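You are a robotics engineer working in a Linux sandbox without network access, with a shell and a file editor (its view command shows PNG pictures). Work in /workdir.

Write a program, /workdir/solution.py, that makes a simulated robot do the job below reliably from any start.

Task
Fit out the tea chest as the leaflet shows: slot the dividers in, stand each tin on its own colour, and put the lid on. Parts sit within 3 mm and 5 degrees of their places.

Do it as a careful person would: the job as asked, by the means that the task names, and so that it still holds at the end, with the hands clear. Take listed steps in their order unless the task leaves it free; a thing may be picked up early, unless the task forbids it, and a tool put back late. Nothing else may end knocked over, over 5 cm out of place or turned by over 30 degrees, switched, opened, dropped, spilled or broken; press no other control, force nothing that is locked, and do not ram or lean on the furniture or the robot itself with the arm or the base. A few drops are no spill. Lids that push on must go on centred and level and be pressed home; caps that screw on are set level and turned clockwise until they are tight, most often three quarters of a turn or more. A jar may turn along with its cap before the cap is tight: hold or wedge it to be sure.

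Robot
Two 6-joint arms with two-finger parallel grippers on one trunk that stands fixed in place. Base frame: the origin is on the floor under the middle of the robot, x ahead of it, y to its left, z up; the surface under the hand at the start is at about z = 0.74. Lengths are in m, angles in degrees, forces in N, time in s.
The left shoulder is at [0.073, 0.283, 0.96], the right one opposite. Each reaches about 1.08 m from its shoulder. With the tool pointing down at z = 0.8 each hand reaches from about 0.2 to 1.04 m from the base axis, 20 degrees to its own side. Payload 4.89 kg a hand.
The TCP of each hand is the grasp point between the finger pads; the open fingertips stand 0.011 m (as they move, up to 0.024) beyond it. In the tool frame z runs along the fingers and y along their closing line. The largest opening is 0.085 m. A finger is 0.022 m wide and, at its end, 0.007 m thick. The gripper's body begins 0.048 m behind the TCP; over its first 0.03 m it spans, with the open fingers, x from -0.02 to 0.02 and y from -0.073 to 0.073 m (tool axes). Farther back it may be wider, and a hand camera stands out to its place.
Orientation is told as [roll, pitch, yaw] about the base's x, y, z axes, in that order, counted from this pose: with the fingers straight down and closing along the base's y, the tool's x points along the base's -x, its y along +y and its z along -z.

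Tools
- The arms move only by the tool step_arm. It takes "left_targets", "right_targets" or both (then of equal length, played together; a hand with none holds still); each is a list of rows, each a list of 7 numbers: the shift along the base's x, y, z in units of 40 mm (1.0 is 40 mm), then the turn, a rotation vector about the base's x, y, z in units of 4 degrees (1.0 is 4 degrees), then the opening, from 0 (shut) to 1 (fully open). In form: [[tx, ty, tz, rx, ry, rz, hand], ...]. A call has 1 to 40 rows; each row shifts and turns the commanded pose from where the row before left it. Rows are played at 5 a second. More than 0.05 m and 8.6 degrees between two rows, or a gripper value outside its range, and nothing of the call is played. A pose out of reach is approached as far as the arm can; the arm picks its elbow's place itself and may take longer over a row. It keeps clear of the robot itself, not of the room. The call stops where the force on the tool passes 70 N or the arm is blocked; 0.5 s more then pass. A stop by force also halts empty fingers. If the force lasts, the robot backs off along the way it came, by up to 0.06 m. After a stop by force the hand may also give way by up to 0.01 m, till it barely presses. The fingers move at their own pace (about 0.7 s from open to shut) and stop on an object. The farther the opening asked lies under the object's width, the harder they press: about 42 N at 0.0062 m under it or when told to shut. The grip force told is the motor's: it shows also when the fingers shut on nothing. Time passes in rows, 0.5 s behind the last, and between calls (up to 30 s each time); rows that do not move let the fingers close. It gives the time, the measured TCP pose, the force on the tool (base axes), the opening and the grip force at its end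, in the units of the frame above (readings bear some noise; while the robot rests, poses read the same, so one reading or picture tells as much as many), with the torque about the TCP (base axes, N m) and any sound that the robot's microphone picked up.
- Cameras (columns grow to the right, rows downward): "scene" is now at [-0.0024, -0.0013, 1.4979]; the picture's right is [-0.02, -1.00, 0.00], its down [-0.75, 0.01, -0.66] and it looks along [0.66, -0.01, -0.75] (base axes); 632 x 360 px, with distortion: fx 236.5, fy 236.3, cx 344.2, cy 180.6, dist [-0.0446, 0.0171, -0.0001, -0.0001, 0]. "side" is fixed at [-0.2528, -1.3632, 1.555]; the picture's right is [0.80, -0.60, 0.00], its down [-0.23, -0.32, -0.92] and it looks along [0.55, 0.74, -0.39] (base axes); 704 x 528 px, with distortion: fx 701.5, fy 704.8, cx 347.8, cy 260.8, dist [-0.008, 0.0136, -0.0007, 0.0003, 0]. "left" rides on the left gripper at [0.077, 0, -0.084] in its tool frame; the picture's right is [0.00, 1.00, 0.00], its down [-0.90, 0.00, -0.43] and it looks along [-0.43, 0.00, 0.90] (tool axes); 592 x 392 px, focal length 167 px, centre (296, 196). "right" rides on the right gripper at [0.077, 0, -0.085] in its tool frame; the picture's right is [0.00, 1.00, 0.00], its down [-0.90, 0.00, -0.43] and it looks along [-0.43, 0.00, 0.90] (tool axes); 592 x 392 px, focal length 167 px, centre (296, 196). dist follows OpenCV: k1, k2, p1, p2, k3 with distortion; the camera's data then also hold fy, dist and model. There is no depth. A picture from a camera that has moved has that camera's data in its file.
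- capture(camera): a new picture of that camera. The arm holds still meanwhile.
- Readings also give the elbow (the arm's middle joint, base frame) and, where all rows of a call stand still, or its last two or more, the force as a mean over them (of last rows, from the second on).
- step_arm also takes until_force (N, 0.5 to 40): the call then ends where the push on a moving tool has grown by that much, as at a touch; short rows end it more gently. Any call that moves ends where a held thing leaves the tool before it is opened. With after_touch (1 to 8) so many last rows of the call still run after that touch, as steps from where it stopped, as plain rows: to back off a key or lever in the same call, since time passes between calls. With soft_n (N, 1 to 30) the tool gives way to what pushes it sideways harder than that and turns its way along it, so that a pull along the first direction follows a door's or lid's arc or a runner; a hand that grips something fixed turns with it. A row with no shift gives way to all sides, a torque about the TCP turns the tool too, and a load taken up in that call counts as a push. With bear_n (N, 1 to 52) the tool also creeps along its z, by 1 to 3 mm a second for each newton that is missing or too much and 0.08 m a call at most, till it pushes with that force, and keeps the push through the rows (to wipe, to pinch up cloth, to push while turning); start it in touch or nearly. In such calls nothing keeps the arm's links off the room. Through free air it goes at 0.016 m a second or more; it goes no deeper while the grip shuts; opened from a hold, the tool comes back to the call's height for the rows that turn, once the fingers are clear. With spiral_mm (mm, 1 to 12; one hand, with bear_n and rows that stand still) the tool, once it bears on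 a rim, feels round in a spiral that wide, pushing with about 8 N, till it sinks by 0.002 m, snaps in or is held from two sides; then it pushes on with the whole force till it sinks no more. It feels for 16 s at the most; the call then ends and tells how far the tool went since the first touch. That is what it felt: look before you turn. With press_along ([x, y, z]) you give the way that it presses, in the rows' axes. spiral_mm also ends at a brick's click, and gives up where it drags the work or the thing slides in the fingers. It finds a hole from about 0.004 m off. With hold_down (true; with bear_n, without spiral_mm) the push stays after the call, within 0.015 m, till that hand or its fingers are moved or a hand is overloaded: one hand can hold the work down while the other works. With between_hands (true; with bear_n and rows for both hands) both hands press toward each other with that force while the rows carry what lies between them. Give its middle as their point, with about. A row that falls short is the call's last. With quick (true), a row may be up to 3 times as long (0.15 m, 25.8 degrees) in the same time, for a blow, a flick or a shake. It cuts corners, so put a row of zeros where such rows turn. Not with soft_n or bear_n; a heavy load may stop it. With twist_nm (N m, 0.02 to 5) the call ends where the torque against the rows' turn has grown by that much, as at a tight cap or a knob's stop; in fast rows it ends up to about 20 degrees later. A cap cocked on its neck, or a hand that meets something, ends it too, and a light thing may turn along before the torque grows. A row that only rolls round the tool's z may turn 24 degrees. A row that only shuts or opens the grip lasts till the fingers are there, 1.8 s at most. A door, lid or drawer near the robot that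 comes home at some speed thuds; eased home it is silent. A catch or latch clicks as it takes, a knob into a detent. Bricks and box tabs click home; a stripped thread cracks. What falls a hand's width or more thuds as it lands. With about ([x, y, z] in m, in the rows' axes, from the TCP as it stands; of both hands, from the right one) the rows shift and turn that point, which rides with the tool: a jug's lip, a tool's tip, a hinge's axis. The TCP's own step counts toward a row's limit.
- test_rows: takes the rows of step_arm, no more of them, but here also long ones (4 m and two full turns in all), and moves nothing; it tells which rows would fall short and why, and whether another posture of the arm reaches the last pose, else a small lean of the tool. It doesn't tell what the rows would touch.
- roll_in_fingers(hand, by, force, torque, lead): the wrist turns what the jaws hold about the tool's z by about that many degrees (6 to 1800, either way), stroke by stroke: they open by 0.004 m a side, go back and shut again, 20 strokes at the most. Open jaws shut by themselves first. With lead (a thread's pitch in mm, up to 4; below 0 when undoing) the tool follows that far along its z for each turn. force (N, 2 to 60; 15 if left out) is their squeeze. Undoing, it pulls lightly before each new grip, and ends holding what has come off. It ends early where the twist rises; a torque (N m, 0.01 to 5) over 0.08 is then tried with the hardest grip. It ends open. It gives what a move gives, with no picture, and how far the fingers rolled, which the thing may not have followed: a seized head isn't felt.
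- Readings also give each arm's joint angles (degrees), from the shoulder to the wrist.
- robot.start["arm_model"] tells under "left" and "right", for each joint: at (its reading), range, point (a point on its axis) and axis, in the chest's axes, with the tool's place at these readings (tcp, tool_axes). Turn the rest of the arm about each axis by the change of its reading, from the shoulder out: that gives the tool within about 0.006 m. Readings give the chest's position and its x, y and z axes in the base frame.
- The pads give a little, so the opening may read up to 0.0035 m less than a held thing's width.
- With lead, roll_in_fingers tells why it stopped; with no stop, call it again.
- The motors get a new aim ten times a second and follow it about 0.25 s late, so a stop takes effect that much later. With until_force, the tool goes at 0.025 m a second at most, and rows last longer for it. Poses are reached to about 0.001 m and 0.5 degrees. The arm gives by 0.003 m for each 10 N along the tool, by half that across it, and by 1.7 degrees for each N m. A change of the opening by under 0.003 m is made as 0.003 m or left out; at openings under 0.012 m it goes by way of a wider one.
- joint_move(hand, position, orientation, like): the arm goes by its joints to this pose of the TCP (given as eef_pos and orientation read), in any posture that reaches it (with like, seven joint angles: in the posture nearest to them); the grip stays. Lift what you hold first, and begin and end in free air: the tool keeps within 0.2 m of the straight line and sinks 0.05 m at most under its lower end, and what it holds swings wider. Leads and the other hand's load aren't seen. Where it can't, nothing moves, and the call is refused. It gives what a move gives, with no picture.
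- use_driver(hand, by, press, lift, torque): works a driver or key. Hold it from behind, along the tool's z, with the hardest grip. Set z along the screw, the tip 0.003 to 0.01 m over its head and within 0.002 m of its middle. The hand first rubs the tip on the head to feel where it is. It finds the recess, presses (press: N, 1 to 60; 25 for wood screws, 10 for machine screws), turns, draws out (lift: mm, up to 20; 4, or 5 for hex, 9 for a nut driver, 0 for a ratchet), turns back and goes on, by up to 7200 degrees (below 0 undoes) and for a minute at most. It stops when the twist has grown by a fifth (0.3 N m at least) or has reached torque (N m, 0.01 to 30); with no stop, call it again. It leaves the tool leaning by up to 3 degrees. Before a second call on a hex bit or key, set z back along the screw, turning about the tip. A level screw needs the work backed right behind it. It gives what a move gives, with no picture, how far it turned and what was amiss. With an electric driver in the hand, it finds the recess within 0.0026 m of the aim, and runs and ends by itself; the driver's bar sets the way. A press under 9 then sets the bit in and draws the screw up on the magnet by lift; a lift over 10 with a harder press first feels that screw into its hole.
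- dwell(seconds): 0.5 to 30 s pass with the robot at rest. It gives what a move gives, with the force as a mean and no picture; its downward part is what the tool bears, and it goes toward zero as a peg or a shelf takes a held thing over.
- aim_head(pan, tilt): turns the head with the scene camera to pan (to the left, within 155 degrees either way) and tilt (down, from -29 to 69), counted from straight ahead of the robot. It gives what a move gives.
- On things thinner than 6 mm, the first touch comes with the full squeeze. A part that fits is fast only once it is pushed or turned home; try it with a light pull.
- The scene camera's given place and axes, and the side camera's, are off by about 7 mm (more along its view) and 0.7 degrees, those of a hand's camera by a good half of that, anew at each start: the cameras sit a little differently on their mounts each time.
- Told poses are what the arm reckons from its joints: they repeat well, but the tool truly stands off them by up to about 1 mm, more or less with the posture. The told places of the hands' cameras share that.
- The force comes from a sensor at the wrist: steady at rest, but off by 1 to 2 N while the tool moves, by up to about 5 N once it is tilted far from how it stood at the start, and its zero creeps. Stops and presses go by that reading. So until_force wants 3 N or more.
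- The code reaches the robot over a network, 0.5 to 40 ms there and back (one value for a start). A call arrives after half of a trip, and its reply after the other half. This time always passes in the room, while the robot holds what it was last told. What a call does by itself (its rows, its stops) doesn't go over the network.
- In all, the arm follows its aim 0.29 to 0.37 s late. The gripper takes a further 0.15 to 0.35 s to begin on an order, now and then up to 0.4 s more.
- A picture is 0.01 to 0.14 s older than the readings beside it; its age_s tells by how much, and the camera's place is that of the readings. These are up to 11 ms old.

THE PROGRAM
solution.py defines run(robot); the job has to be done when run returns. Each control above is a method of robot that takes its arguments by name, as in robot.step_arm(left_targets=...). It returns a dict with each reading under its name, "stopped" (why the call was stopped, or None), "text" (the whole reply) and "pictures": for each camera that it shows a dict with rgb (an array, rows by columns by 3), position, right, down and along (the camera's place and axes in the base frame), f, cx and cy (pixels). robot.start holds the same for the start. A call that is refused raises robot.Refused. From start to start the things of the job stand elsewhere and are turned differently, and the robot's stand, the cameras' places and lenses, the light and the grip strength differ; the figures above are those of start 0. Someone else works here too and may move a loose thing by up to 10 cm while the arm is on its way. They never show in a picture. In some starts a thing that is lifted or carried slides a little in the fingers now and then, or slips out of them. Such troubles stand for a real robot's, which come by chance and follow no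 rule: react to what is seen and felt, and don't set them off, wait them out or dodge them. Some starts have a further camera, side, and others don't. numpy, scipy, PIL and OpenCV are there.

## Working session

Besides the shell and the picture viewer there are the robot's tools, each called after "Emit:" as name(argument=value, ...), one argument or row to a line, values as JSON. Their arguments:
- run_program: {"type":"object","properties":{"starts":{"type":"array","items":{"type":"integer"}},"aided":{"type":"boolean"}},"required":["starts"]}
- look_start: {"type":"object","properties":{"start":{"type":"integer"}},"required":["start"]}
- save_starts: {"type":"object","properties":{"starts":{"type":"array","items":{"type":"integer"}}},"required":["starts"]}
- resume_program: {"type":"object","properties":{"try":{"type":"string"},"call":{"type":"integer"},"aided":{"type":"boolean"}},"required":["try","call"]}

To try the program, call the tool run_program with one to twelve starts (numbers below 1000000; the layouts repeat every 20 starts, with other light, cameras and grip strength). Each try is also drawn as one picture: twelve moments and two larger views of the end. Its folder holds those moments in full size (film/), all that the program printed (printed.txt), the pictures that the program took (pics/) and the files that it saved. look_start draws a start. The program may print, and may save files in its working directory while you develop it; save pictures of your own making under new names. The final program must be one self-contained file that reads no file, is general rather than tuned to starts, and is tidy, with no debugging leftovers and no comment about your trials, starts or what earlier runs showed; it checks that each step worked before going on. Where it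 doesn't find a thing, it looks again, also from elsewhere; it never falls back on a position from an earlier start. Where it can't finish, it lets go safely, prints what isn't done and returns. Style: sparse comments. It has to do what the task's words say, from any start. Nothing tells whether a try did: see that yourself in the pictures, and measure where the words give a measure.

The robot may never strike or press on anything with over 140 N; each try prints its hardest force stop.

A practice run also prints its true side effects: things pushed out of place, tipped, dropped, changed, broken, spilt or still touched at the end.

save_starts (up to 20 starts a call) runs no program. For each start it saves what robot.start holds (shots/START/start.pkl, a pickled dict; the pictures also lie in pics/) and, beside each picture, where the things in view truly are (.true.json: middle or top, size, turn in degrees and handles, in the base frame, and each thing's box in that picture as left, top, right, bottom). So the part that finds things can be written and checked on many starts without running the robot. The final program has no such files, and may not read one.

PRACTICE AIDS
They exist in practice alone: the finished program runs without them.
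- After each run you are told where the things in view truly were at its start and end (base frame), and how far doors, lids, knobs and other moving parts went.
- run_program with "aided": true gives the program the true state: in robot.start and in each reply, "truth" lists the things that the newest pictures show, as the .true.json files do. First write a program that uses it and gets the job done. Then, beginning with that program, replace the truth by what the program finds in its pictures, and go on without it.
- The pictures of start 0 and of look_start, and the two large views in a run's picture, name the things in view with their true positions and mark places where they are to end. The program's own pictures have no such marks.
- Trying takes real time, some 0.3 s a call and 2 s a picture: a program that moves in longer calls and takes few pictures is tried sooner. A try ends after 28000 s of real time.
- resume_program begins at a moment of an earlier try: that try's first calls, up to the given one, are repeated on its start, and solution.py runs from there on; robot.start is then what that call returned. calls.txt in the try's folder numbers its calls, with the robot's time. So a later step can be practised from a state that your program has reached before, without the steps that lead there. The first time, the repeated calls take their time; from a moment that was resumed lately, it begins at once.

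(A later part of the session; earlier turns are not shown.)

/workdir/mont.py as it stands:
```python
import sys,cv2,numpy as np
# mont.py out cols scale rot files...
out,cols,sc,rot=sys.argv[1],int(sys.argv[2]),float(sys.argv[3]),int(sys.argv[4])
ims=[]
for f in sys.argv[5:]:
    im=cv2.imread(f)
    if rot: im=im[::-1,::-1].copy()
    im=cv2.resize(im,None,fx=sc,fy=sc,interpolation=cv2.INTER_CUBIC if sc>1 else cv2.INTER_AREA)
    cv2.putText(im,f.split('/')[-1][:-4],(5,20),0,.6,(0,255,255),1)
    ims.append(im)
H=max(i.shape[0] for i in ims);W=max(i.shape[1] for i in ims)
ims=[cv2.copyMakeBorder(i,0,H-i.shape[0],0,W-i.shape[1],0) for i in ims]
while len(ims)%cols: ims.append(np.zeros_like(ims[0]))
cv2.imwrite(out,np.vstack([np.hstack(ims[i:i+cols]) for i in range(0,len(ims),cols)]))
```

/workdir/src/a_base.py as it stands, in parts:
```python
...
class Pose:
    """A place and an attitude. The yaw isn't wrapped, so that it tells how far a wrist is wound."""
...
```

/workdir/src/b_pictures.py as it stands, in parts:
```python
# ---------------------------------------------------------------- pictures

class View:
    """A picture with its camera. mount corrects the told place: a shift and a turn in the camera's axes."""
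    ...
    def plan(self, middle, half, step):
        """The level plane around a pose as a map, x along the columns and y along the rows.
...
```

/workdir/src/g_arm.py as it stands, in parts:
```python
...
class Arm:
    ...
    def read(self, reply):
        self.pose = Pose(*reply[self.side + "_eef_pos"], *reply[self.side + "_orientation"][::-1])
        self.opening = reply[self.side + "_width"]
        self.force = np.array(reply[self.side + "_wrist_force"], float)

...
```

Emit:
run_program(
  starts=[2,3,4,5,6,7,8,9],
  aided=true,
)

```text
start 2: the program ran to its end; ended at 82 s after 50 calls; force stops 0; side effects: none; picture: runs/008_start2/film.png
truly, at the start (base frame, m): tea chest middle [0.643, 0.003, 0.761], turned 172.0 degrees; long divider middle [0.679, -0.172, 0.76], turned -4.0 degrees; short divider middle [0.675, -0.228, 0.76], turned -4.0 degrees; long divider middle [0.677, -0.2, 0.76], turned -4.0 degrees; short divider middle [0.673, -0.256, 0.76], turned -4.0 degrees; rooibos tin middle [0.696, 0.206, 0.772], turned -106.0 degrees; ginger tin middle [0.641, 0.372, 0.772], turned -123.0 degrees; camomile tin middle [0.784, 0.272, 0.772], turned -72.0 degrees; mint tin middle [0.619, 0.217, 0.772], turned -89.0 degrees; sencha tin middle [0.794, 0.186, 0.772], turned -88.0 degrees; assam tin middle [0.718, 0.36, 0.772], turned -72.0 degrees; berry tin middle [0.55, 0.264, 0.768], turned 169.0 degrees; rose tin middle [0.796, 0.349, 0.772], turned -89.0 degrees; oolong tin middle [0.682, 0.281, 0.772], turned 157.0 degrees; glazed lid middle [0.665, -0.377, 0.776], turned -94.0 degrees; black tray middle [0.669, -0.317, 0.747], turned -94.0 degrees
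truly, at the end (base frame, m): tea chest middle [0.643, 0.003, 0.761], turned 172.0 degrees; long divider middle [0.679, -0.172, 0.76], turned -4.0 degrees; short divider middle [0.675, -0.228, 0.76], turned -4.0 degrees; long divider middle [0.677, -0.2, 0.76], turned -4.0 degrees; short divider middle [0.673, -0.256, 0.76], turned -4.0 degrees; rooibos tin middle [0.696, 0.206, 0.772], turned -106.0 degrees; ginger tin middle [0.641, 0.372, 0.772], turned -123.0 degrees; camomile tin middle [0.784, 0.272, 0.772], turned -72.0 degrees; mint tin middle [0.619, 0.217, 0.772], turned -89.0 degrees; sencha tin middle [0.794, 0.186, 0.772], turned -88.0 degrees; assam tin middle [0.718, 0.36, 0.772], turned -72.0 degrees; berry tin middle [0.55, 0.264, 0.768], turned 169.0 degrees; rose tin middle [0.796, 0.349, 0.772], turned -89.0 degrees; oolong tin middle [0.682, 0.281, 0.772], turned 157.0 degrees; glazed lid middle [0.665, -0.377, 0.776], turned -94.0 degrees; cream tray middle [0.707, 0.283, 0.747], turned -98.0 degrees
END calls 50 cpu 9

start 3: the program ran to its end; ended at 88 s after 50 calls; force stops 0; side effects: none; picture: runs/008_start3/film.png
truly, at the start (base frame, m): tea chest middle [0.633, -0.01, 0.761], turned -91.0 degrees; long divider middle [0.624, -0.173, 0.76], turned -5.0 degrees; short divider middle [0.619, -0.229, 0.76], turned -5.0 degrees; long divider middle [0.621, -0.201, 0.76], turned -5.0 degrees; short divider middle [0.616, -0.257, 0.76], turned -5.0 degrees; rooibos tin middle [0.659, 0.177, 0.772], turned -96.0 degrees; ginger tin middle [0.576, 0.331, 0.772], turned -113.0 degrees; camomile tin middle [0.735, 0.257, 0.772], turned -62.0 degrees; mint tin middle [0.565, 0.24, 0.772], turned 108.0 degrees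; sencha tin middle [0.727, 0.164, 0.772], turned 17.0 degrees; assam tin middle [0.654, 0.333, 0.772], turned -62.0 degrees; berry tin middle [0.509, 0.143, 0.768], turned 55.0 degrees; rose tin middle [0.732, 0.335, 0.772], turned -79.0 degrees; oolong tin middle [0.657, 0.255, 0.772], turned -113.0 degrees; glazed lid middle [0.606, -0.377, 0.776], turned -95.0 degrees; black tray middle [0.611, -0.318, 0.747], turned -95.0 degrees
truly, at the end (base frame, m): tea chest middle [0.633, -0.01, 0.761], turned -91.0 degrees; long divider middle [0.624, -0.173, 0.76], turned -5.0 degrees; short divider middle [0.619, -0.229, 0.76], turned -5.0 degrees; long divider middle [0.621, -0.201, 0.76], turned -5.0 degrees; short divider middle [0.616, -0.257, 0.76], turned -5.0 degrees; rooibos tin middle [0.659, 0.177, 0.772], turned -96.0 degrees; ginger tin middle [0.576, 0.331, 0.772], turned -113.0 degrees; camomile tin middle [0.735, 0.257, 0.772], turned -62.0 degrees; mint tin middle [0.565, 0.24, 0.772], turned 108.0 degrees; sencha tin middle [0.727, 0.164, 0.772], turned 17.0 degrees; assam tin middle [0.654, 0.333, 0.772], turned -62.0 degrees; berry tin middle [0.509, 0.143, 0.768], turned 55.0 degrees; rose tin middle [0.732, 0.335, 0.772], turned -79.0 degrees; oolong tin middle [0.657, 0.255, 0.772], turned -113.0 degrees; glazed lid middle [0.606, -0.377, 0.776], turned -95.0 degrees; black tray middle [0.611, -0.318, 0.747], turned -95.0 degrees
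END calls 50 cpu 9

start 4: the program ran to its end; ended at 94 s after 50 calls; force stops 0; side effects: none; picture: runs/008_start4/film.png
truly, at the start (base frame, m): tea chest middle [0.541, -0.001, 0.761], turned 87.0 degrees; long divider middle [0.538, -0.176, 0.76], turned 8.0 degrees; short divider middle [0.546, -0.231, 0.76], turned 8.0 degrees; long divider middle [0.542, -0.204, 0.76], turned 8.0 degrees; short divider middle [0.549, -0.259, 0.76], turned 8.0 degrees; rooibos tin middle [0.662, 0.176, 0.772], turned -116.0 degrees; ginger tin middle [0.597, 0.347, 0.772], turned -118.0 degrees; camomile tin middle [0.766, 0.267, 0.772], turned -94.0 degrees; mint tin middle [0.59, 0.192, 0.772], turned -84.0 degrees; sencha tin middle [0.746, 0.184, 0.772], turned -118.0 degrees; assam tin middle [0.675, 0.344, 0.772], turned -67.0 degrees; berry tin middle [0.508, 0.253, 0.768], turned 1.0 degrees; rose tin middle [0.753, 0.34, 0.772], turned -84.0 degrees; oolong tin middle [0.671, 0.266, 0.772], turned -118.0 degrees; glazed lid middle [0.566, -0.379, 0.776], turned -82.0 degrees; cream tray middle [0.671, 0.266, 0.747], turned -93.0 degrees
truly, at the end (base frame, m): tea chest middle [0.541, -0.001, 0.761], turned 87.0 degrees; long divider middle [0.538, -0.176, 0.76], turned 8.0 degrees; short divider middle [0.546, -0.231, 0.76], turned 8.0 degrees; long divider middle [0.542, -0.204, 0.76], turned 8.0 degrees; short divider middle [0.549, -0.259, 0.76], turned 8.0 degrees; rooibos tin middle [0.662, 0.176, 0.772], turned -116.0 degrees; ginger tin middle [0.592, 0.32, 0.772], turned -115.0 degrees; camomile tin middle [0.766, 0.267, 0.772], turned -94.0 degrees; mint tin middle [0.59, 0.192, 0.772], turned -84.0 degrees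; sencha tin middle [0.746, 0.184, 0.772], turned -118.0 degrees; assam tin middle [0.675, 0.344, 0.772], turned -67.0 degrees; berry tin middle [0.508, 0.253, 0.768], turned 1.0 degrees; rose tin middle [0.753, 0.34, 0.772], turned -84.0 degrees; oolong tin middle [0.671, 0.266, 0.772], turned -118.0 degrees; glazed lid middle [0.566, -0.379, 0.776], turned -82.0 degrees; black tray middle [0.558, -0.319, 0.747], turned -82.0 degrees
END calls 50 cpu 9

start 5: the program ran to its end; ended at 43 s after 26 calls; force stops 0; side effects: none; picture: runs/008_start5/film.png
truly, at the start (base frame, m): tea chest middle [0.621, 0.028, 0.761], turned -77.0 degrees; long divider middle [0.69, -0.177, 0.76], turned -6.0 degrees; short divider middle [0.685, -0.233, 0.76], turned -6.0 degrees; long divider middle [0.688, -0.205, 0.76], turned -6.0 degrees; short divider middle [0.682, -0.261, 0.76], turned -6.0 degrees; rooibos tin middle [0.509, 0.238, 0.768], turned -103.0 degrees; ginger tin middle [0.579, 0.387, 0.772], turned -115.0 degrees; camomile tin middle [0.735, 0.309, 0.772], turned -64.0 degrees; mint tin middle [0.623, 0.23, 0.772], turned -119.0 degrees; sencha tin middle [0.734, 0.231, 0.772], turned -115.0 degrees; assam tin middle [0.657, 0.387, 0.772], turned -64.0 degrees; berry tin middle [0.579, 0.309, 0.772], turned -98.0 degrees; rose tin middle [0.735, 0.387, 0.772], turned -81.0 degrees; oolong tin middle [0.657, 0.309, 0.772], turned -115.0 degrees; glazed lid middle [0.67, -0.381, 0.776], turned -96.0 degrees; black tray middle [0.676, -0.321, 0.747], turned -96.0 degrees
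truly, at the end (base frame, m): tea chest middle [0.621, 0.028, 0.761], turned -77.0 degrees; long divider middle [0.69, -0.177, 0.76], turned -6.0 degrees; short divider middle [0.685, -0.233, 0.76], turned -6.0 degrees; long divider middle [0.688, -0.205, 0.76], turned -6.0 degrees; short divider middle [0.682, -0.261, 0.76], turned -6.0 degrees; rooibos tin middle [0.509, 0.238, 0.768], turned -103.0 degrees; ginger tin middle [0.579, 0.387, 0.772], turned -115.0 degrees; camomile tin middle [0.735, 0.309, 0.772], turned -64.0 degrees; mint tin middle [0.623, 0.23, 0.772], turned -119.0 degrees; sencha tin middle [0.734, 0.231, 0.772], turned -115.0 degrees; assam tin middle [0.657, 0.387, 0.772], turned -64.0 degrees; berry tin middle [0.579, 0.309, 0.772], turned -98.0 degrees; rose tin middle [0.735, 0.387, 0.772], turned -81.0 degrees; oolong tin middle [0.657, 0.309, 0.772], turned -115.0 degrees; glazed lid middle [0.67, -0.381, 0.776], turned -96.0 degrees; cream tray middle [0.657, 0.309, 0.747], turned -90.0 degrees
^^^^^^^^^^^^^^^^^^^^^^^^^^^^^^^^^^^^^^
  File "solution.py", line 469, in travel
    self.move(*stops, stride=stride)
    ~~~~~~~~~^^^^^^^^^^^^^^^^^^^^^^^
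  File "solution.py", line 455, in move
    raise Trouble(f"the {self.side} arm was stopped: {stopped}")
<run_path>.Trouble: the left arm was stopped: stopped in row 7 (left hand): the arm was blocked; the commanded pose is now the measured one

END calls 26 cpu 6

start 6: the program ran to its end; ended at 84 s after 50 calls; force stops 0; side effects: none; picture: runs/008_start6/film.png
truly, at the start (base frame, m): tea chest middle [0.636, -0.001, 0.761], turned -84.0 degrees; long divider middle [0.661, -0.172, 0.76], turned 2.0 degrees; short divider middle [0.662, -0.228, 0.76], turned 2.0 degrees; long divider middle [0.662, -0.2, 0.76], turned 2.0 degrees; short divider middle [0.663, -0.256, 0.76], turned 2.0 degrees; rooibos tin middle [0.618, 0.224, 0.772], turned -91.0 degrees; ginger tin middle [0.52, 0.368, 0.772], turned -108.0 degrees; camomile tin middle [0.685, 0.311, 0.772], turned -57.0 degrees; mint tin middle [0.54, 0.214, 0.772], turned -74.0 degrees; sencha tin middle [0.688, 0.211, 0.772], turned -42.0 degrees; assam tin middle [0.598, 0.378, 0.772], turned -57.0 degrees; berry tin middle [0.53, 0.291, 0.772], turned -91.0 degrees; rose tin middle [0.675, 0.388, 0.772], turned -74.0 degrees; oolong tin middle [0.608, 0.301, 0.772], turned -108.0 degrees; glazed lid middle [0.667, -0.377, 0.776], turned -88.0 degrees; cream tray middle [0.608, 0.301, 0.747], turned -83.0 degrees
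truly, at the end (base frame, m): tea chest middle [0.636, -0.001, 0.761], turned -84.0 degrees; long divider middle [0.661, -0.172, 0.76], turned 2.0 degrees; short divider middle [0.662, -0.228, 0.76], turned 2.0 degrees; long divider middle [0.662, -0.2, 0.76], turned 2.0 degrees; short divider middle [0.663, -0.256, 0.76], turned 2.0 degrees; rooibos tin middle [0.618, 0.224, 0.772], turned -91.0 degrees; ginger tin middle [0.52, 0.368, 0.772], turned -108.0 degrees; camomile tin middle [0.685, 0.311, 0.772], turned -57.0 degrees; mint tin middle [0.54, 0.214, 0.772], turned -74.0 degrees; sencha tin middle [0.688, 0.211, 0.772], turned -42.0 degrees; assam tin middle [0.598, 0.378, 0.772], turned -57.0 degrees; berry tin middle [0.53, 0.291, 0.772], turned -91.0 degrees; rose tin middle [0.675, 0.388, 0.772], turned -74.0 degrees; oolong tin middle [0.608, 0.301, 0.772], turned -108.0 degrees; glazed lid middle [0.667, -0.377, 0.776], turned -88.0 degrees; black tray middle [0.665, -0.317, 0.747], turned -88.0 degrees
END calls 50 cpu 9

start 7: the program ran to its end; ended at 83 s after 50 calls; force stops 0; side effects: none; picture: runs/008_start7/film.png
truly, at the start (base frame, m): tea chest middle [0.685, 0.091, 0.761], turned -89.0 degrees; long divider middle [0.715, -0.072, 0.76], turned -2.0 degrees; short divider middle [0.714, -0.128, 0.76], turned -2.0 degrees; long divider middle [0.714, -0.1, 0.76], turned -2.0 degrees; short divider middle [0.713, -0.156, 0.76], turned -2.0 degrees; rooibos tin middle [0.732, 0.281, 0.772], turned -94.0 degrees; ginger tin middle [0.643, 0.43, 0.772], turned -111.0 degrees; camomile tin middle [0.804, 0.364, 0.772], turned -60.0 degrees; mint tin middle [0.655, 0.275, 0.772], turned -77.0 degrees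; sencha tin middle [0.81, 0.287, 0.772], turned -111.0 degrees; assam tin middle [0.721, 0.436, 0.772], turned -60.0 degrees; berry tin middle [0.649, 0.353, 0.772], turned -94.0 degrees; rose tin middle [0.799, 0.442, 0.772], turned -77.0 degrees; oolong tin middle [0.727, 0.358, 0.772], turned -111.0 degrees; glazed lid middle [0.709, -0.277, 0.776], turned -92.0 degrees; cream tray middle [0.727, 0.358, 0.747], turned -86.0 degrees
truly, at the end (base frame, m): tea chest middle [0.685, 0.091, 0.761], turned -89.0 degrees; long divider middle [0.715, -0.072, 0.76], turned -2.0 degrees; short divider middle [0.714, -0.128, 0.76], turned -2.0 degrees; long divider middle [0.714, -0.1, 0.76], turned -2.0 degrees; short divider middle [0.713, -0.156, 0.76], turned -2.0 degrees; rooibos tin middle [0.732, 0.281, 0.772], turned -94.0 degrees; ginger tin middle [0.643, 0.43, 0.772], turned -111.0 degrees; camomile tin middle [0.804, 0.364, 0.772], turned -60.0 degrees; mint tin middle [0.655, 0.275, 0.772], turned -77.0 degrees; sencha tin middle [0.81, 0.287, 0.772], turned -111.0 degrees; assam tin middle [0.721, 0.436, 0.772], turned -60.0 degrees; berry tin middle [0.649, 0.353, 0.772], turned -94.0 degrees; rose tin middle [0.799, 0.442, 0.772], turned -77.0 degrees; oolong tin middle [0.727, 0.358, 0.772], turned -111.0 degrees; glazed lid middle [0.709, -0.277, 0.776], turned -92.0 degrees; cream tray middle [0.727, 0.358, 0.747], turned -86.0 degrees
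END calls 50 cpu 9

start 8: the program ran to its end; ended at 81 s after 50 calls; force stops 0; side effects: none; picture: runs/008_start8/film.png
truly, at the start (base frame, m): tea chest middle [0.645, 0.034, 0.761], turned -96.0 degrees; long divider middle [0.574, -0.125, 0.76], turned 0.0 degrees; short divider middle [0.574, -0.181, 0.76], turned 0.0 degrees; long divider middle [0.574, -0.153, 0.76], turned 0.0 degrees; short divider middle [0.574, -0.209, 0.76], turned 0.0 degrees; rooibos tin middle [0.679, 0.226, 0.772], turned -72.0 degrees; ginger tin middle [0.575, 0.386, 0.772], turned -104.0 degrees; camomile tin middle [0.743, 0.339, 0.772], turned -53.0 degrees; mint tin middle [0.604, 0.233, 0.772], turned -70.0 degrees; sencha tin middle [0.757, 0.262, 0.772], turned -104.0 degrees; assam tin middle [0.651, 0.401, 0.772], turned -53.0 degrees; berry tin middle [0.568, 0.31, 0.772], turned 30.0 degrees; rose tin middle [0.728, 0.416, 0.772], turned -70.0 degrees; oolong tin middle [0.666, 0.324, 0.772], turned -104.0 degrees; glazed lid middle [0.575, -0.33, 0.776], turned -90.0 degrees; black tray middle [0.575, -0.27, 0.747], turned -90.0 degrees
truly, at the end (base frame, m): tea chest middle [0.645, 0.034, 0.761], turned -96.0 degrees; long divider middle [0.574, -0.125, 0.76], turned 0.0 degrees; short divider middle [0.574, -0.181, 0.76], turned 0.0 degrees; long divider middle [0.574, -0.153, 0.76], turned 0.0 degrees; rooibos tin middle [0.679, 0.226, 0.772], turned -72.0 degrees; ginger tin middle [0.575, 0.386, 0.772], turned -104.0 degrees; camomile tin middle [0.743, 0.339, 0.772], turned -53.0 degrees; mint tin middle [0.604, 0.233, 0.772], turned -70.0 degrees; sencha tin middle [0.757, 0.262, 0.772], turned -104.0 degrees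; assam tin middle [0.651, 0.401, 0.772], turned -53.0 degrees; berry tin middle [0.568, 0.31, 0.772], turned 30.0 degrees; rose tin middle [0.728, 0.416, 0.772], turned -70.0 degrees; oolong tin middle [0.666, 0.324, 0.772], turned -104.0 degrees; glazed lid middle [0.575, -0.33, 0.776], turned -90.0 degrees; cream tray middle [0.666, 0.324, 0.747], turned -79.0 degrees; leaflet middle [0.957, 0.112, 0.873], turned -94.0 degrees
END calls 50 cpu 8

start 9: the program ran to its end; ended at 81 s after 50 calls; force stops 0; side effects: none; picture: runs/008_start9/film.png
truly, at the start (base frame, m): tea chest middle [0.655, 0.007, 0.761], turned -96.0 degrees; long divider middle [0.634, -0.168, 0.76], turned 0.0 degrees; short divider middle [0.633, -0.224, 0.76], turned 0.0 degrees; long divider middle [0.634, -0.196, 0.76], turned 0.0 degrees; short divider middle [0.633, -0.252, 0.76], turned 0.0 degrees; rooibos tin middle [0.688, 0.206, 0.772], turned -94.0 degrees; ginger tin middle [0.599, 0.356, 0.772], turned -111.0 degrees; camomile tin middle [0.778, 0.287, 0.772], turned -121.0 degrees; mint tin middle [0.59, 0.187, 0.772], turned -44.0 degrees; sencha tin middle [0.766, 0.212, 0.772], turned -111.0 degrees; assam tin middle [0.677, 0.362, 0.772], turned -60.0 degrees; berry tin middle [0.604, 0.278, 0.772], turned -94.0 degrees; rose tin middle [0.754, 0.367, 0.772], turned -77.0 degrees; oolong tin middle [0.682, 0.284, 0.772], turned -111.0 degrees; glazed lid middle [0.632, -0.373, 0.776], turned -90.0 degrees; cream tray middle [0.682, 0.284, 0.747], turned -86.0 degrees
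truly, at the end (base frame, m): tea chest middle [0.655, 0.007, 0.761], turned -96.0 degrees; long divider middle [0.634, -0.168, 0.76], turned 0.0 degrees; short divider middle [0.633, -0.224, 0.76], turned 0.0 degrees; long divider middle [0.634, -0.196, 0.76], turned 0.0 degrees; short divider middle [0.633, -0.252, 0.76], turned 0.0 degrees; rooibos tin middle [0.688, 0.206, 0.772], turned -94.0 degrees; ginger tin middle [0.599, 0.356, 0.772], turned -111.0 degrees; camomile tin middle [0.778, 0.287, 0.772], turned -121.0 degrees; mint tin middle [0.59, 0.187, 0.772], turned -44.0 degrees; sencha tin middle [0.766, 0.212, 0.772], turned -111.0 degrees; assam tin middle [0.677, 0.362, 0.772], turned -60.0 degrees; berry tin middle [0.604, 0.278, 0.772], turned -94.0 degrees; rose tin middle [0.754, 0.367, 0.772], turned -77.0 degrees; oolong tin middle [0.682, 0.284, 0.772], turned -111.0 degrees; glazed lid middle [0.632, -0.373, 0.776], turned -90.0 degrees; cream tray middle [0.682, 0.284, 0.747], turned -86.0 degrees
END calls 50 cpu 9
```

```bash
cd /workdir; ls runs/008_start5; tail -22 runs/008_start5/log.txt | cut -c1-260; grep -B4 -A3 "TRUTH ginger" runs/008_start4/log.txt | cut -c1-200; grep -h mount runs/008_*/log.txt | cut -c1-200; python3 -c "
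import pickle
s=pickle.load(open('shots/5/start.pkl','rb'))
print(s['arm_model']['left'])"
```

```text
calls.txt
film
film.png
log.txt
pics
printed.txt
solution.py
views.pkl
w003_l.png
w005_l.png
w007_l.png
w009_l.png
w011_l.png
w013_l.png
w015_l.png
w017_l.png
w019_l.png
w021_l.png
w023_l.png
w025_l.png
   18 l 9r [0.6169, 0.3875, 0.8667] [-0.1, 0.1, -0.2] w 0.0852 0.1 F [-0.2, -0.1, 0.4] [0.04, -0.02, 0.01]
   20 l 9r [0.5792, 0.3878, 0.8356] [0.1, -0.1, -40.7] w 0.0605 0.0 F [0.0, 0.6, 0.4] [-0.06, 0.01, -0.01]
   22 l 9r [0.6949, 0.3874, 0.867] [0.0, 0.0, 0.1] w 0.0852 0.1 F [0.0, 0.2, 0.2] [0.0, -0.01, -0.01]
   24 l 6r [0.6579, 0.3882, 0.8351] [0.0, -0.1, -20.6] w 0.0605 0.0 F [0.0, 0.1, 0.1] [-0.02, 0.01, -0.01]
   26 l 7r [0.7711, 0.3871, 0.8661] [0.0, 0.5, -0.5] w 0.0852 0.1 F [0.0, -0.3, 0.1] [0.05, 0.0, -0.02] the left forearm leant on something, up to 17 N stops so far: 1 stopped in row 7 (left hand): the arm was blocked; the commanded pose is now the measured on
Traceback (most recent call last):
  File "solution.py", line 596, in run
    try: _run(_Spy(robot))
         ~~~~^^^^^^^^^^^^^
  File "solution.py", line 543, in run
    Job(robot).run()
    ~~~~~~~~~~~~~~^^
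  File "solution.py", line 521, in run
    a.travel(eye_at(tin.but(yaw=0) * Pose(-0.04, 0, 0.056 + 0.15)), T + 0.12); a.look()
    ~~~~~~~~^^^^^^^^^^^^^^^^^^^^^^^^^^^^^^^^^^^^^^^^^^^^^^^^^^^^^^^^^^^^^^^^^
  File "solution.py", line 469, in travel
    self.move(*stops, stride=stride)
    ~~~~~~~~~^^^^^^^^^^^^^^^^^^^^^^^
  File "solution.py", line 455, in move
    raise Trouble(f"the {self.side} arm was stopped: {stopped}")
<run_path>.Trouble: the left arm was stopped: stopped in row 7 (left hand): the arm was blocked; the commanded pose is now the measured one

   22 l 15r [0.7082, 0.2656, 0.866] [0.0, 0.1, 0.3] w 0.0853 0.0 F [-0.7, 0.2, 0.4] [-0.05, -0.09, 0.0]
   24 l 12r [0.6716, 0.2658, 0.8347] [0.0, -0.1, 61.4] w 0.0603 0.1 F [-0.4, 0.2, 0.0] [-0.03, -0.06, -0.01]
   26 l 12r [0.6342, 0.3465, 0.8664] [0.1, 0.0, 0.2] w 0.0853 0.0 F [-0.4, -0.7, -0.5] [0.1, -0.06, -0.02]
   28 l 13r [0.5975, 0.3465, 0.8356] [0.0, -0.2, 74.1] w 0.0603 0.1 F [-0.1, -0.8, -0.7] [0.11, -0.01, 0.01]
      TRUTH ginger tin ([0.592, 0.32, 0.772], -115.0, 0)
   30 l 15r [0.5608, 0.3096, 1.001] [0.1, 0.1, 0.1] w 0.0853 0.0 F [-0.4, -0.3, -0.2] [0.02, -0.05, -0.01]
   31 r 15r [0.5584, 0.0001, 0.8753] [0.0, 0.0, 0.0] w 0.0853 0.0 F [0.4, 0.2, -0.1] [-0.04, 0.04, 0.0]
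[32 60s] calib view <540.6 -3.6 733.7 | 87.3 0.0 0.0> 0.9576 0.9758
[11 25s] mount [-0.0015 -0.0044  0.0042  0.1766  0.1648  0.0033] <642.3 3.2 740.2 | 172.2 0.0 0.0> 0.9127 [1.0751 1.0025 0.9281]
[40 69s] mount [ 0.0015 -0.0021  0.0068 -0.1171 -0.1771 -0.4547] <643.4 2.8 740.3 | 172.2 0.0 0.0> 0.9506 [0.9913 1.0084 1.0817]
[11 25s] mount [-0.0035 -0.0025  0.0041  0.3354 -0.2403  0.1897] <633.8 -11.0 740.7 | -91.1 0.0 0.0> 0.9315 [0.9778 0.9542 0.8895]
[40 70s] mount [ 0.0012 -0.0034  0.0002 -0.1828 -0.2628  0.267 ] <633.0 -10.2 740.4 | -91.1 0.0 0.0> 0.9544 [1.0674 1.0719 1.1195]
[11 25s] mount [ 0.0066 -0.0014 -0.0054  0.2848  0.4198 -0.0932] <542.0 0.3 740.2 | 86.8 0.0 0.0> 0.9152 [1.0751 0.9874 0.9132]
[40 75s] mount [ 0.0014  0.0025 -0.0052  0.0036 -0.3113 -0.0642] <540.6 -0.9 739.7 | 87.4 0.0 0.0> 0.9758 [1.0321 0.9708 0.9291]
[11 25s] mount [ 0.0013 -0.0009  0.0089  0.03   -0.357  -0.5741] <623.1 25.8 741.2 | -76.6 0.0 0.0> 0.9563 [1.1426 0.9417 0.8576]
[11 25s] mount [-0.0017 -0.0019  0.0088  0.2583 -0.2295 -0.3919] <637.5 -0.6 740.7 | -84.1 0.0 0.0> 0.9669 [1.0072 0.9728 0.9376]
[40 66s] mount [ 0.0008  0.0008 -0.0029  0.7952  0.2445 -0.0971] <636.7 -1.5 740.1 | -84.2 0.0 0.0> 0.94 [0.9939 1.0005 1.0518]
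[11 24s] mount [ 0.0008  0.0007  0.0033 -0.3701 -0.5898 -0.2227] <686.7 91.5 740.9 | -89.5 0.0 0.0> 0.971 [0.9515 0.9196 0.8549]
[40 71s] mount [-0.0005 -0.      0.0065  0.1766 -0.2789  0.133 ] <684.7 91.1 739.6 | -89.3 0.0 0.0> 0.9146 [1.137  1.0832 1.0287]
[11 25s] mount [ 0.0034 -0.0031 -0.0027  0.3489  0.314  -0.1496] <645.6 32.6 740.1 | -96.3 0.0 0.0> 0.9467 [0.9525 0.8889 0.8646]
[40 69s] mount [-0.0052  0.0025 -0.0004  0.0307 -0.0991  0.3239] <645.3 33.6 740.6 | -95.6 0.0 0.0> 0.9667 [1.2213 1.2059 1.2872]
[11 24s] mount [ 0.0033 -0.002   0.0003  0.5059 -0.3304 -0.0186] <653.3 7.0 740.3 | -96.0 0.0 0.0> 0.9745 [0.8488 0.8062 0.7563]
[40 69s] mount [-0.0029 -0.001  -0.0011 -0.0726  0.0576  0.3954] <655.0 6.7 739.5 | -95.9 0.0 0.0> 0.971 [0.8891 0.8481 0.7788]
{'at': [-19.27, 4.73, 0.0, 95.12, 100.09, 89.88, -19.09], 'range': [[-170.0, 170.0], [-95.0, 112.0], [0.0, 0.0], [2.0, 164.0], [-66.0, 273.0], [-170.0, 170.0], [-175.0, 175.0]], 'point': [[0.06, 0.42, 0.0], [0.1056, 0.2897, 0.0], [0.1056, 0.2897, 0.0], [0.0954, 0.4249, 0.4236], [0.46, 0.5524, 0.3565], [0.5019, 0.4325, 0.3565], [0.5967, 0.4655, 0.2569]], 'axis': [[0.0, 0.0, -1.0], [-0.33, 0.944, 0.0], [0.0, 0.0, 0.0], [-0.33, 0.944, 0.0], [0.33, -0.944, 0.0], [0.944, 0.33, 0.0043], [-0.0047, 0.0006, 1.0]], 'slides': [False, False, False, False, False, False, False], 'tcp': [0.5974, 0.4654, 0.1149], 'tool_axes': [[-1.0, -0.0032, -0.0047], [-0.0032, 1.0, -0.0006], [0.0047, -0.0006, -1.0]]}
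```

View /workdir/runs/008_start5/film.png

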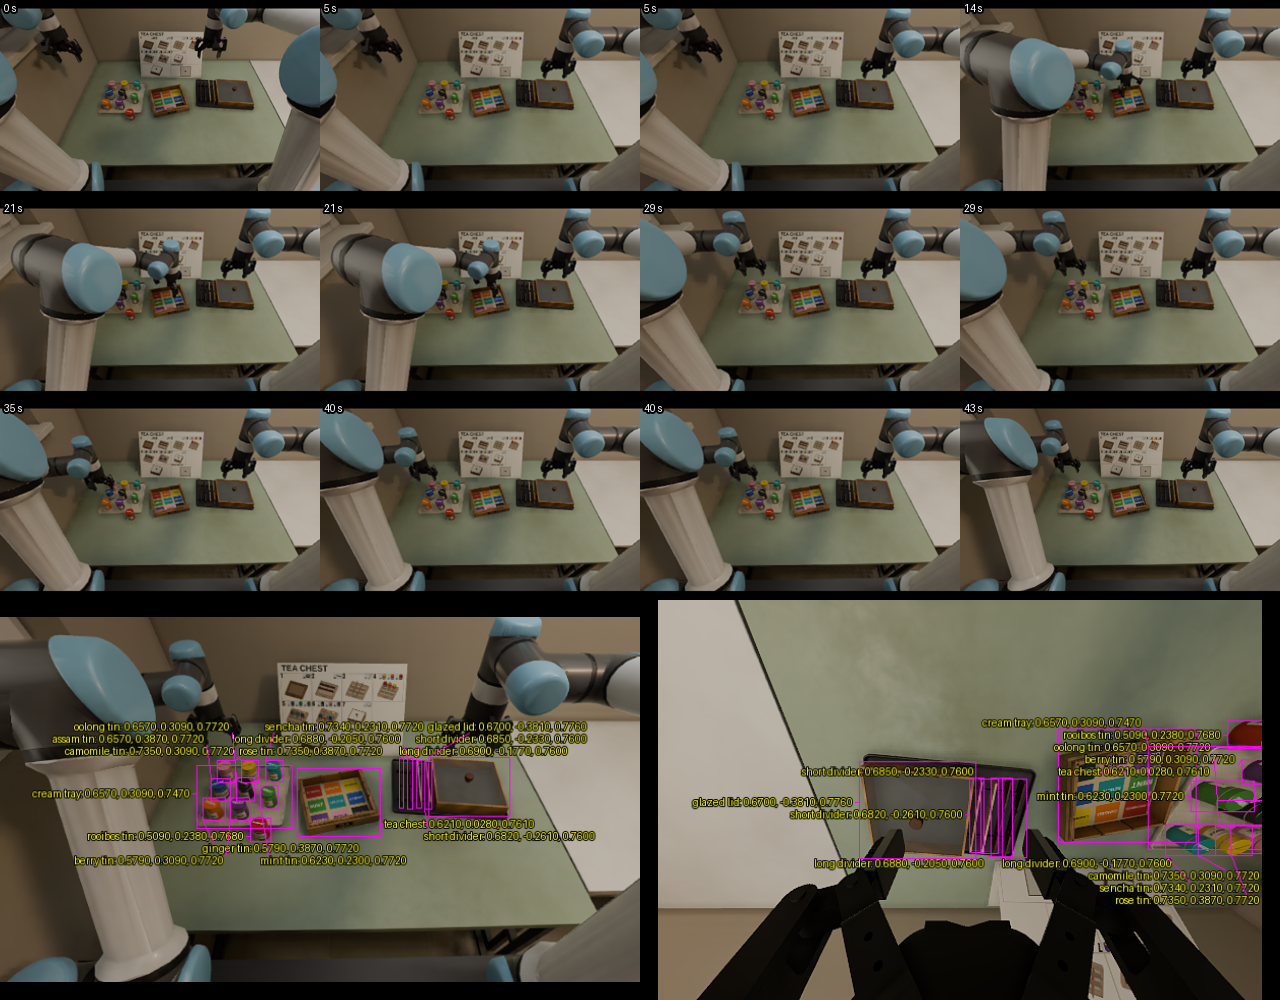

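```bash
cd /workdir && ls shots/*/pics/000_side.png; ls runs/008_start5/film; python3 mont.py v/a.png 2 1.4 0 shots/0/pics/000_side.png shots/5/pics/000_scene.png $(ls runs/008_start5/film/*.png | tail -3 | head -1) shots/7/pics/000_scene.png; tail -5 runs/008_start5/calls.txt | cut -c1-300
```

```text
shots/0/pics/000_side.png
shots/1/pics/000_side.png
shots/10/pics/000_side.png
shots/11/pics/000_side.png
shots/12/pics/000_side.png
shots/13/pics/000_side.png
shots/14/pics/000_side.png
shots/15/pics/000_side.png
shots/16/pics/000_side.png
shots/17/pics/000_side.png
shots/18/pics/000_side.png
shots/19/pics/000_side.png
shots/2/pics/000_side.png
shots/3/pics/000_side.png
shots/4/pics/000_side.png
shots/5/pics/000_side.png
shots/6/pics/000_side.png
shots/7/pics/000_side.png
shots/8/pics/000_side.png
shots/9/pics/000_side.png
00_0s.png
01_5s.png
02_5s.png
03_14s.png
04_21s.png
05_21s.png
06_29s.png
07_29s.png
08_35s.png
09_40s.png
10_40s.png
11_43s.png
22 39.6 s step_arm
23 39.6 s capture
24 41.5 s step_arm
25 41.5 s capture
26 43.5 s step_arm
```

View /workdir/v/a.png

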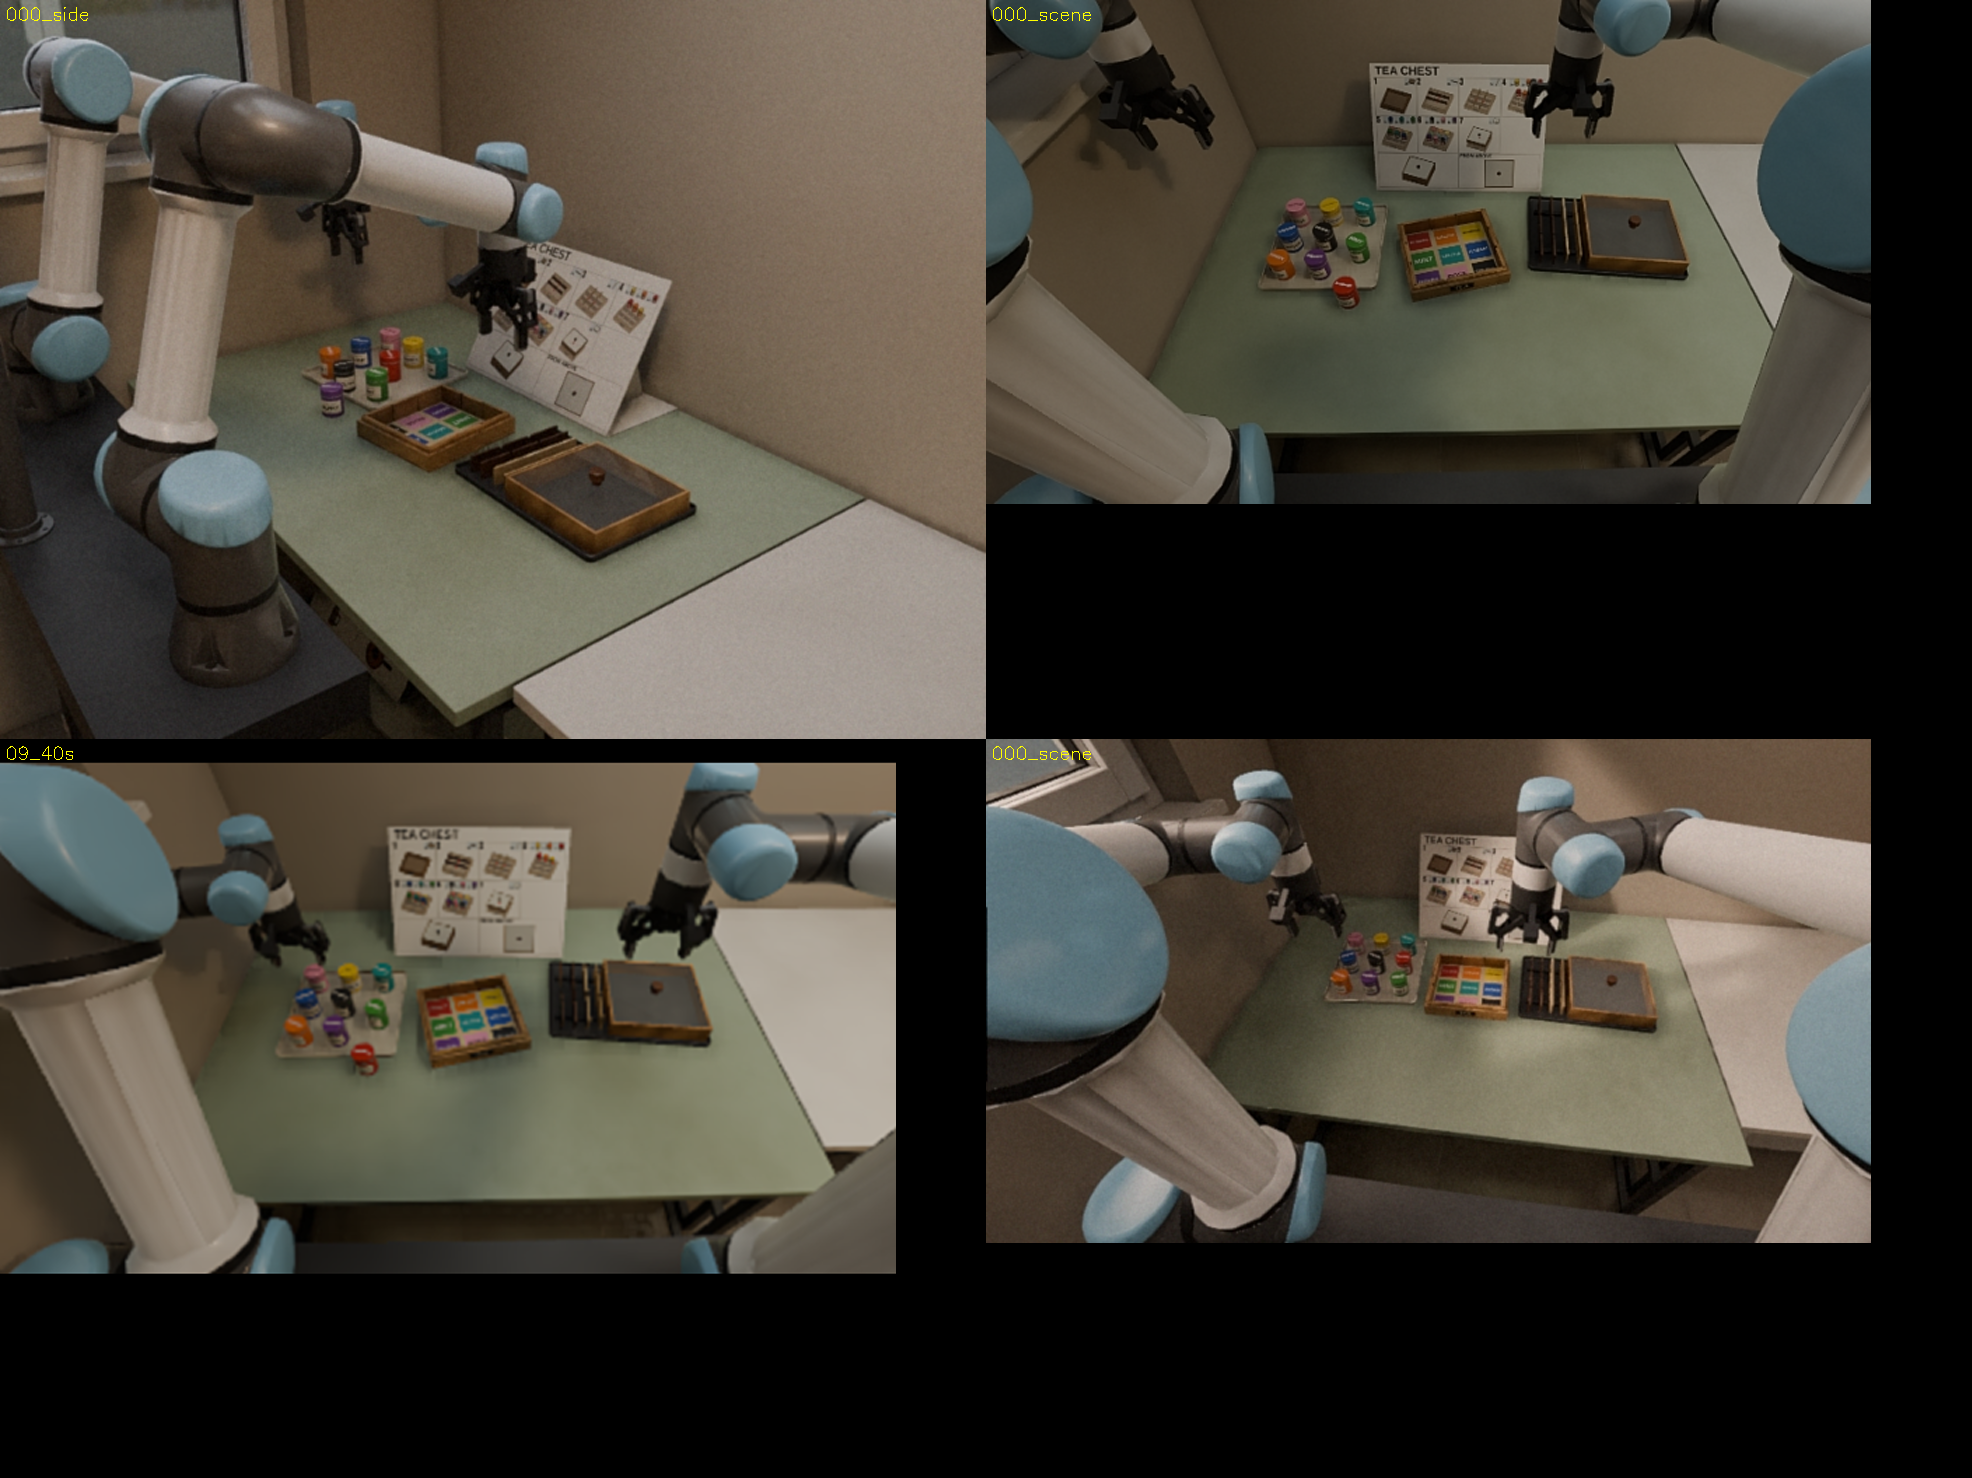

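```bash
cd /workdir && cat > dev.py <<'E'
import glob, pickle, cv2, numpy as np, sys, json
G = {}
src = ''.join(open(f).read() for f in sorted(glob.glob('/workdir/src/[a-y]_*.py')))
exec(compile(src, 'sol', 'exec'), globals())
np.set_printoptions(precision=4, suppress=True, linewidth=200)
Pose.__repr__ = lambda p: "<%.1f %.1f %.1f | %.1f %.1f %.1f>" % (*(p.place * 1000), *p.values[3:])
def log(*a): pass
def load(run):
    out = []
    for v in pickle.load(open(run + '/views.pkl', 'rb')):
        pic = dict(v['picture']); pic['rgb'] = cv2.imread(run + '/' + v['file'])[..., ::-1].copy()
        view = View(pic, v['mount'], v['gain'], v['opening'])
        view.info = v; view.hand = Pose(*v['pose']); view.run = run
        out.append(view)
    return out
def truths(view, name):
    return [Pose(*t['centre'][:2], t['foot_top_z'][0], t['yaw']) for t in view.info['truth'] or [] if name in t['name']]
def ray(view, u, v):
    p = view.picture
    xy = np.array([(u - p['cx'] + .5) / p['f'], (v - p['cy'] + .5) / p.get('fy', p['f'])]); x0 = xy.copy()
    if p.get('dist') is not None:
        for _ in range(20):
            r2 = (xy ** 2).sum(); xy = x0 / (1 + p['dist'][0] * r2 + p['dist'][1] * r2 ** 2)
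    return np.r_[xy, 1] @ view.axes
def onz(view, u, v, z):
    d = ray(view, u, v); return view.eye + d * (z - view.eye[2]) / d[2]
def start(s): return pickle.load(open(f'/workdir/shots/{s}/start.pkl', 'rb'))
E
python3 - <<'E'
from dev import *
tiles=[]
for s in range(20):
    v=View(start(s)['pictures']['scene'])
    pts,rgb,val=v.plan(Pose(0.7,0.15,0.74),0.6,0.004)
    im=np.clip(rgb*1.4*val[...,None],0,255).astype(np.uint8)[...,::-1].transpose(1,0,2)[::-1,::-1].copy()
    for y in (0.5,0.6,0.7): c=int(round(150-(y-0.15)/0.004)); im[::4,c]=(0,255,255)
    for x in (0.4,0.6,0.8,1.0): r=int(round(150-(x-0.7)/0.004)); im[r,::4]=(0,255,255)
    cv2.putText(im,str(s),(260,30),0,.7,(255,255,255),2)
    tiles.append(im[20:270])
cv2.imwrite('v/a.png',np.vstack([np.hstack(tiles[i:i+5]) for i in range(0,20,5)]))
E
python3 mont.py v/b.png 2 1.4 0 shots/5/pics/000_side.png shots/7/pics/000_side.png runs/008_start5/w013_l.png runs/008_start5/pics/000_left.png
```

```text
(no output)
```

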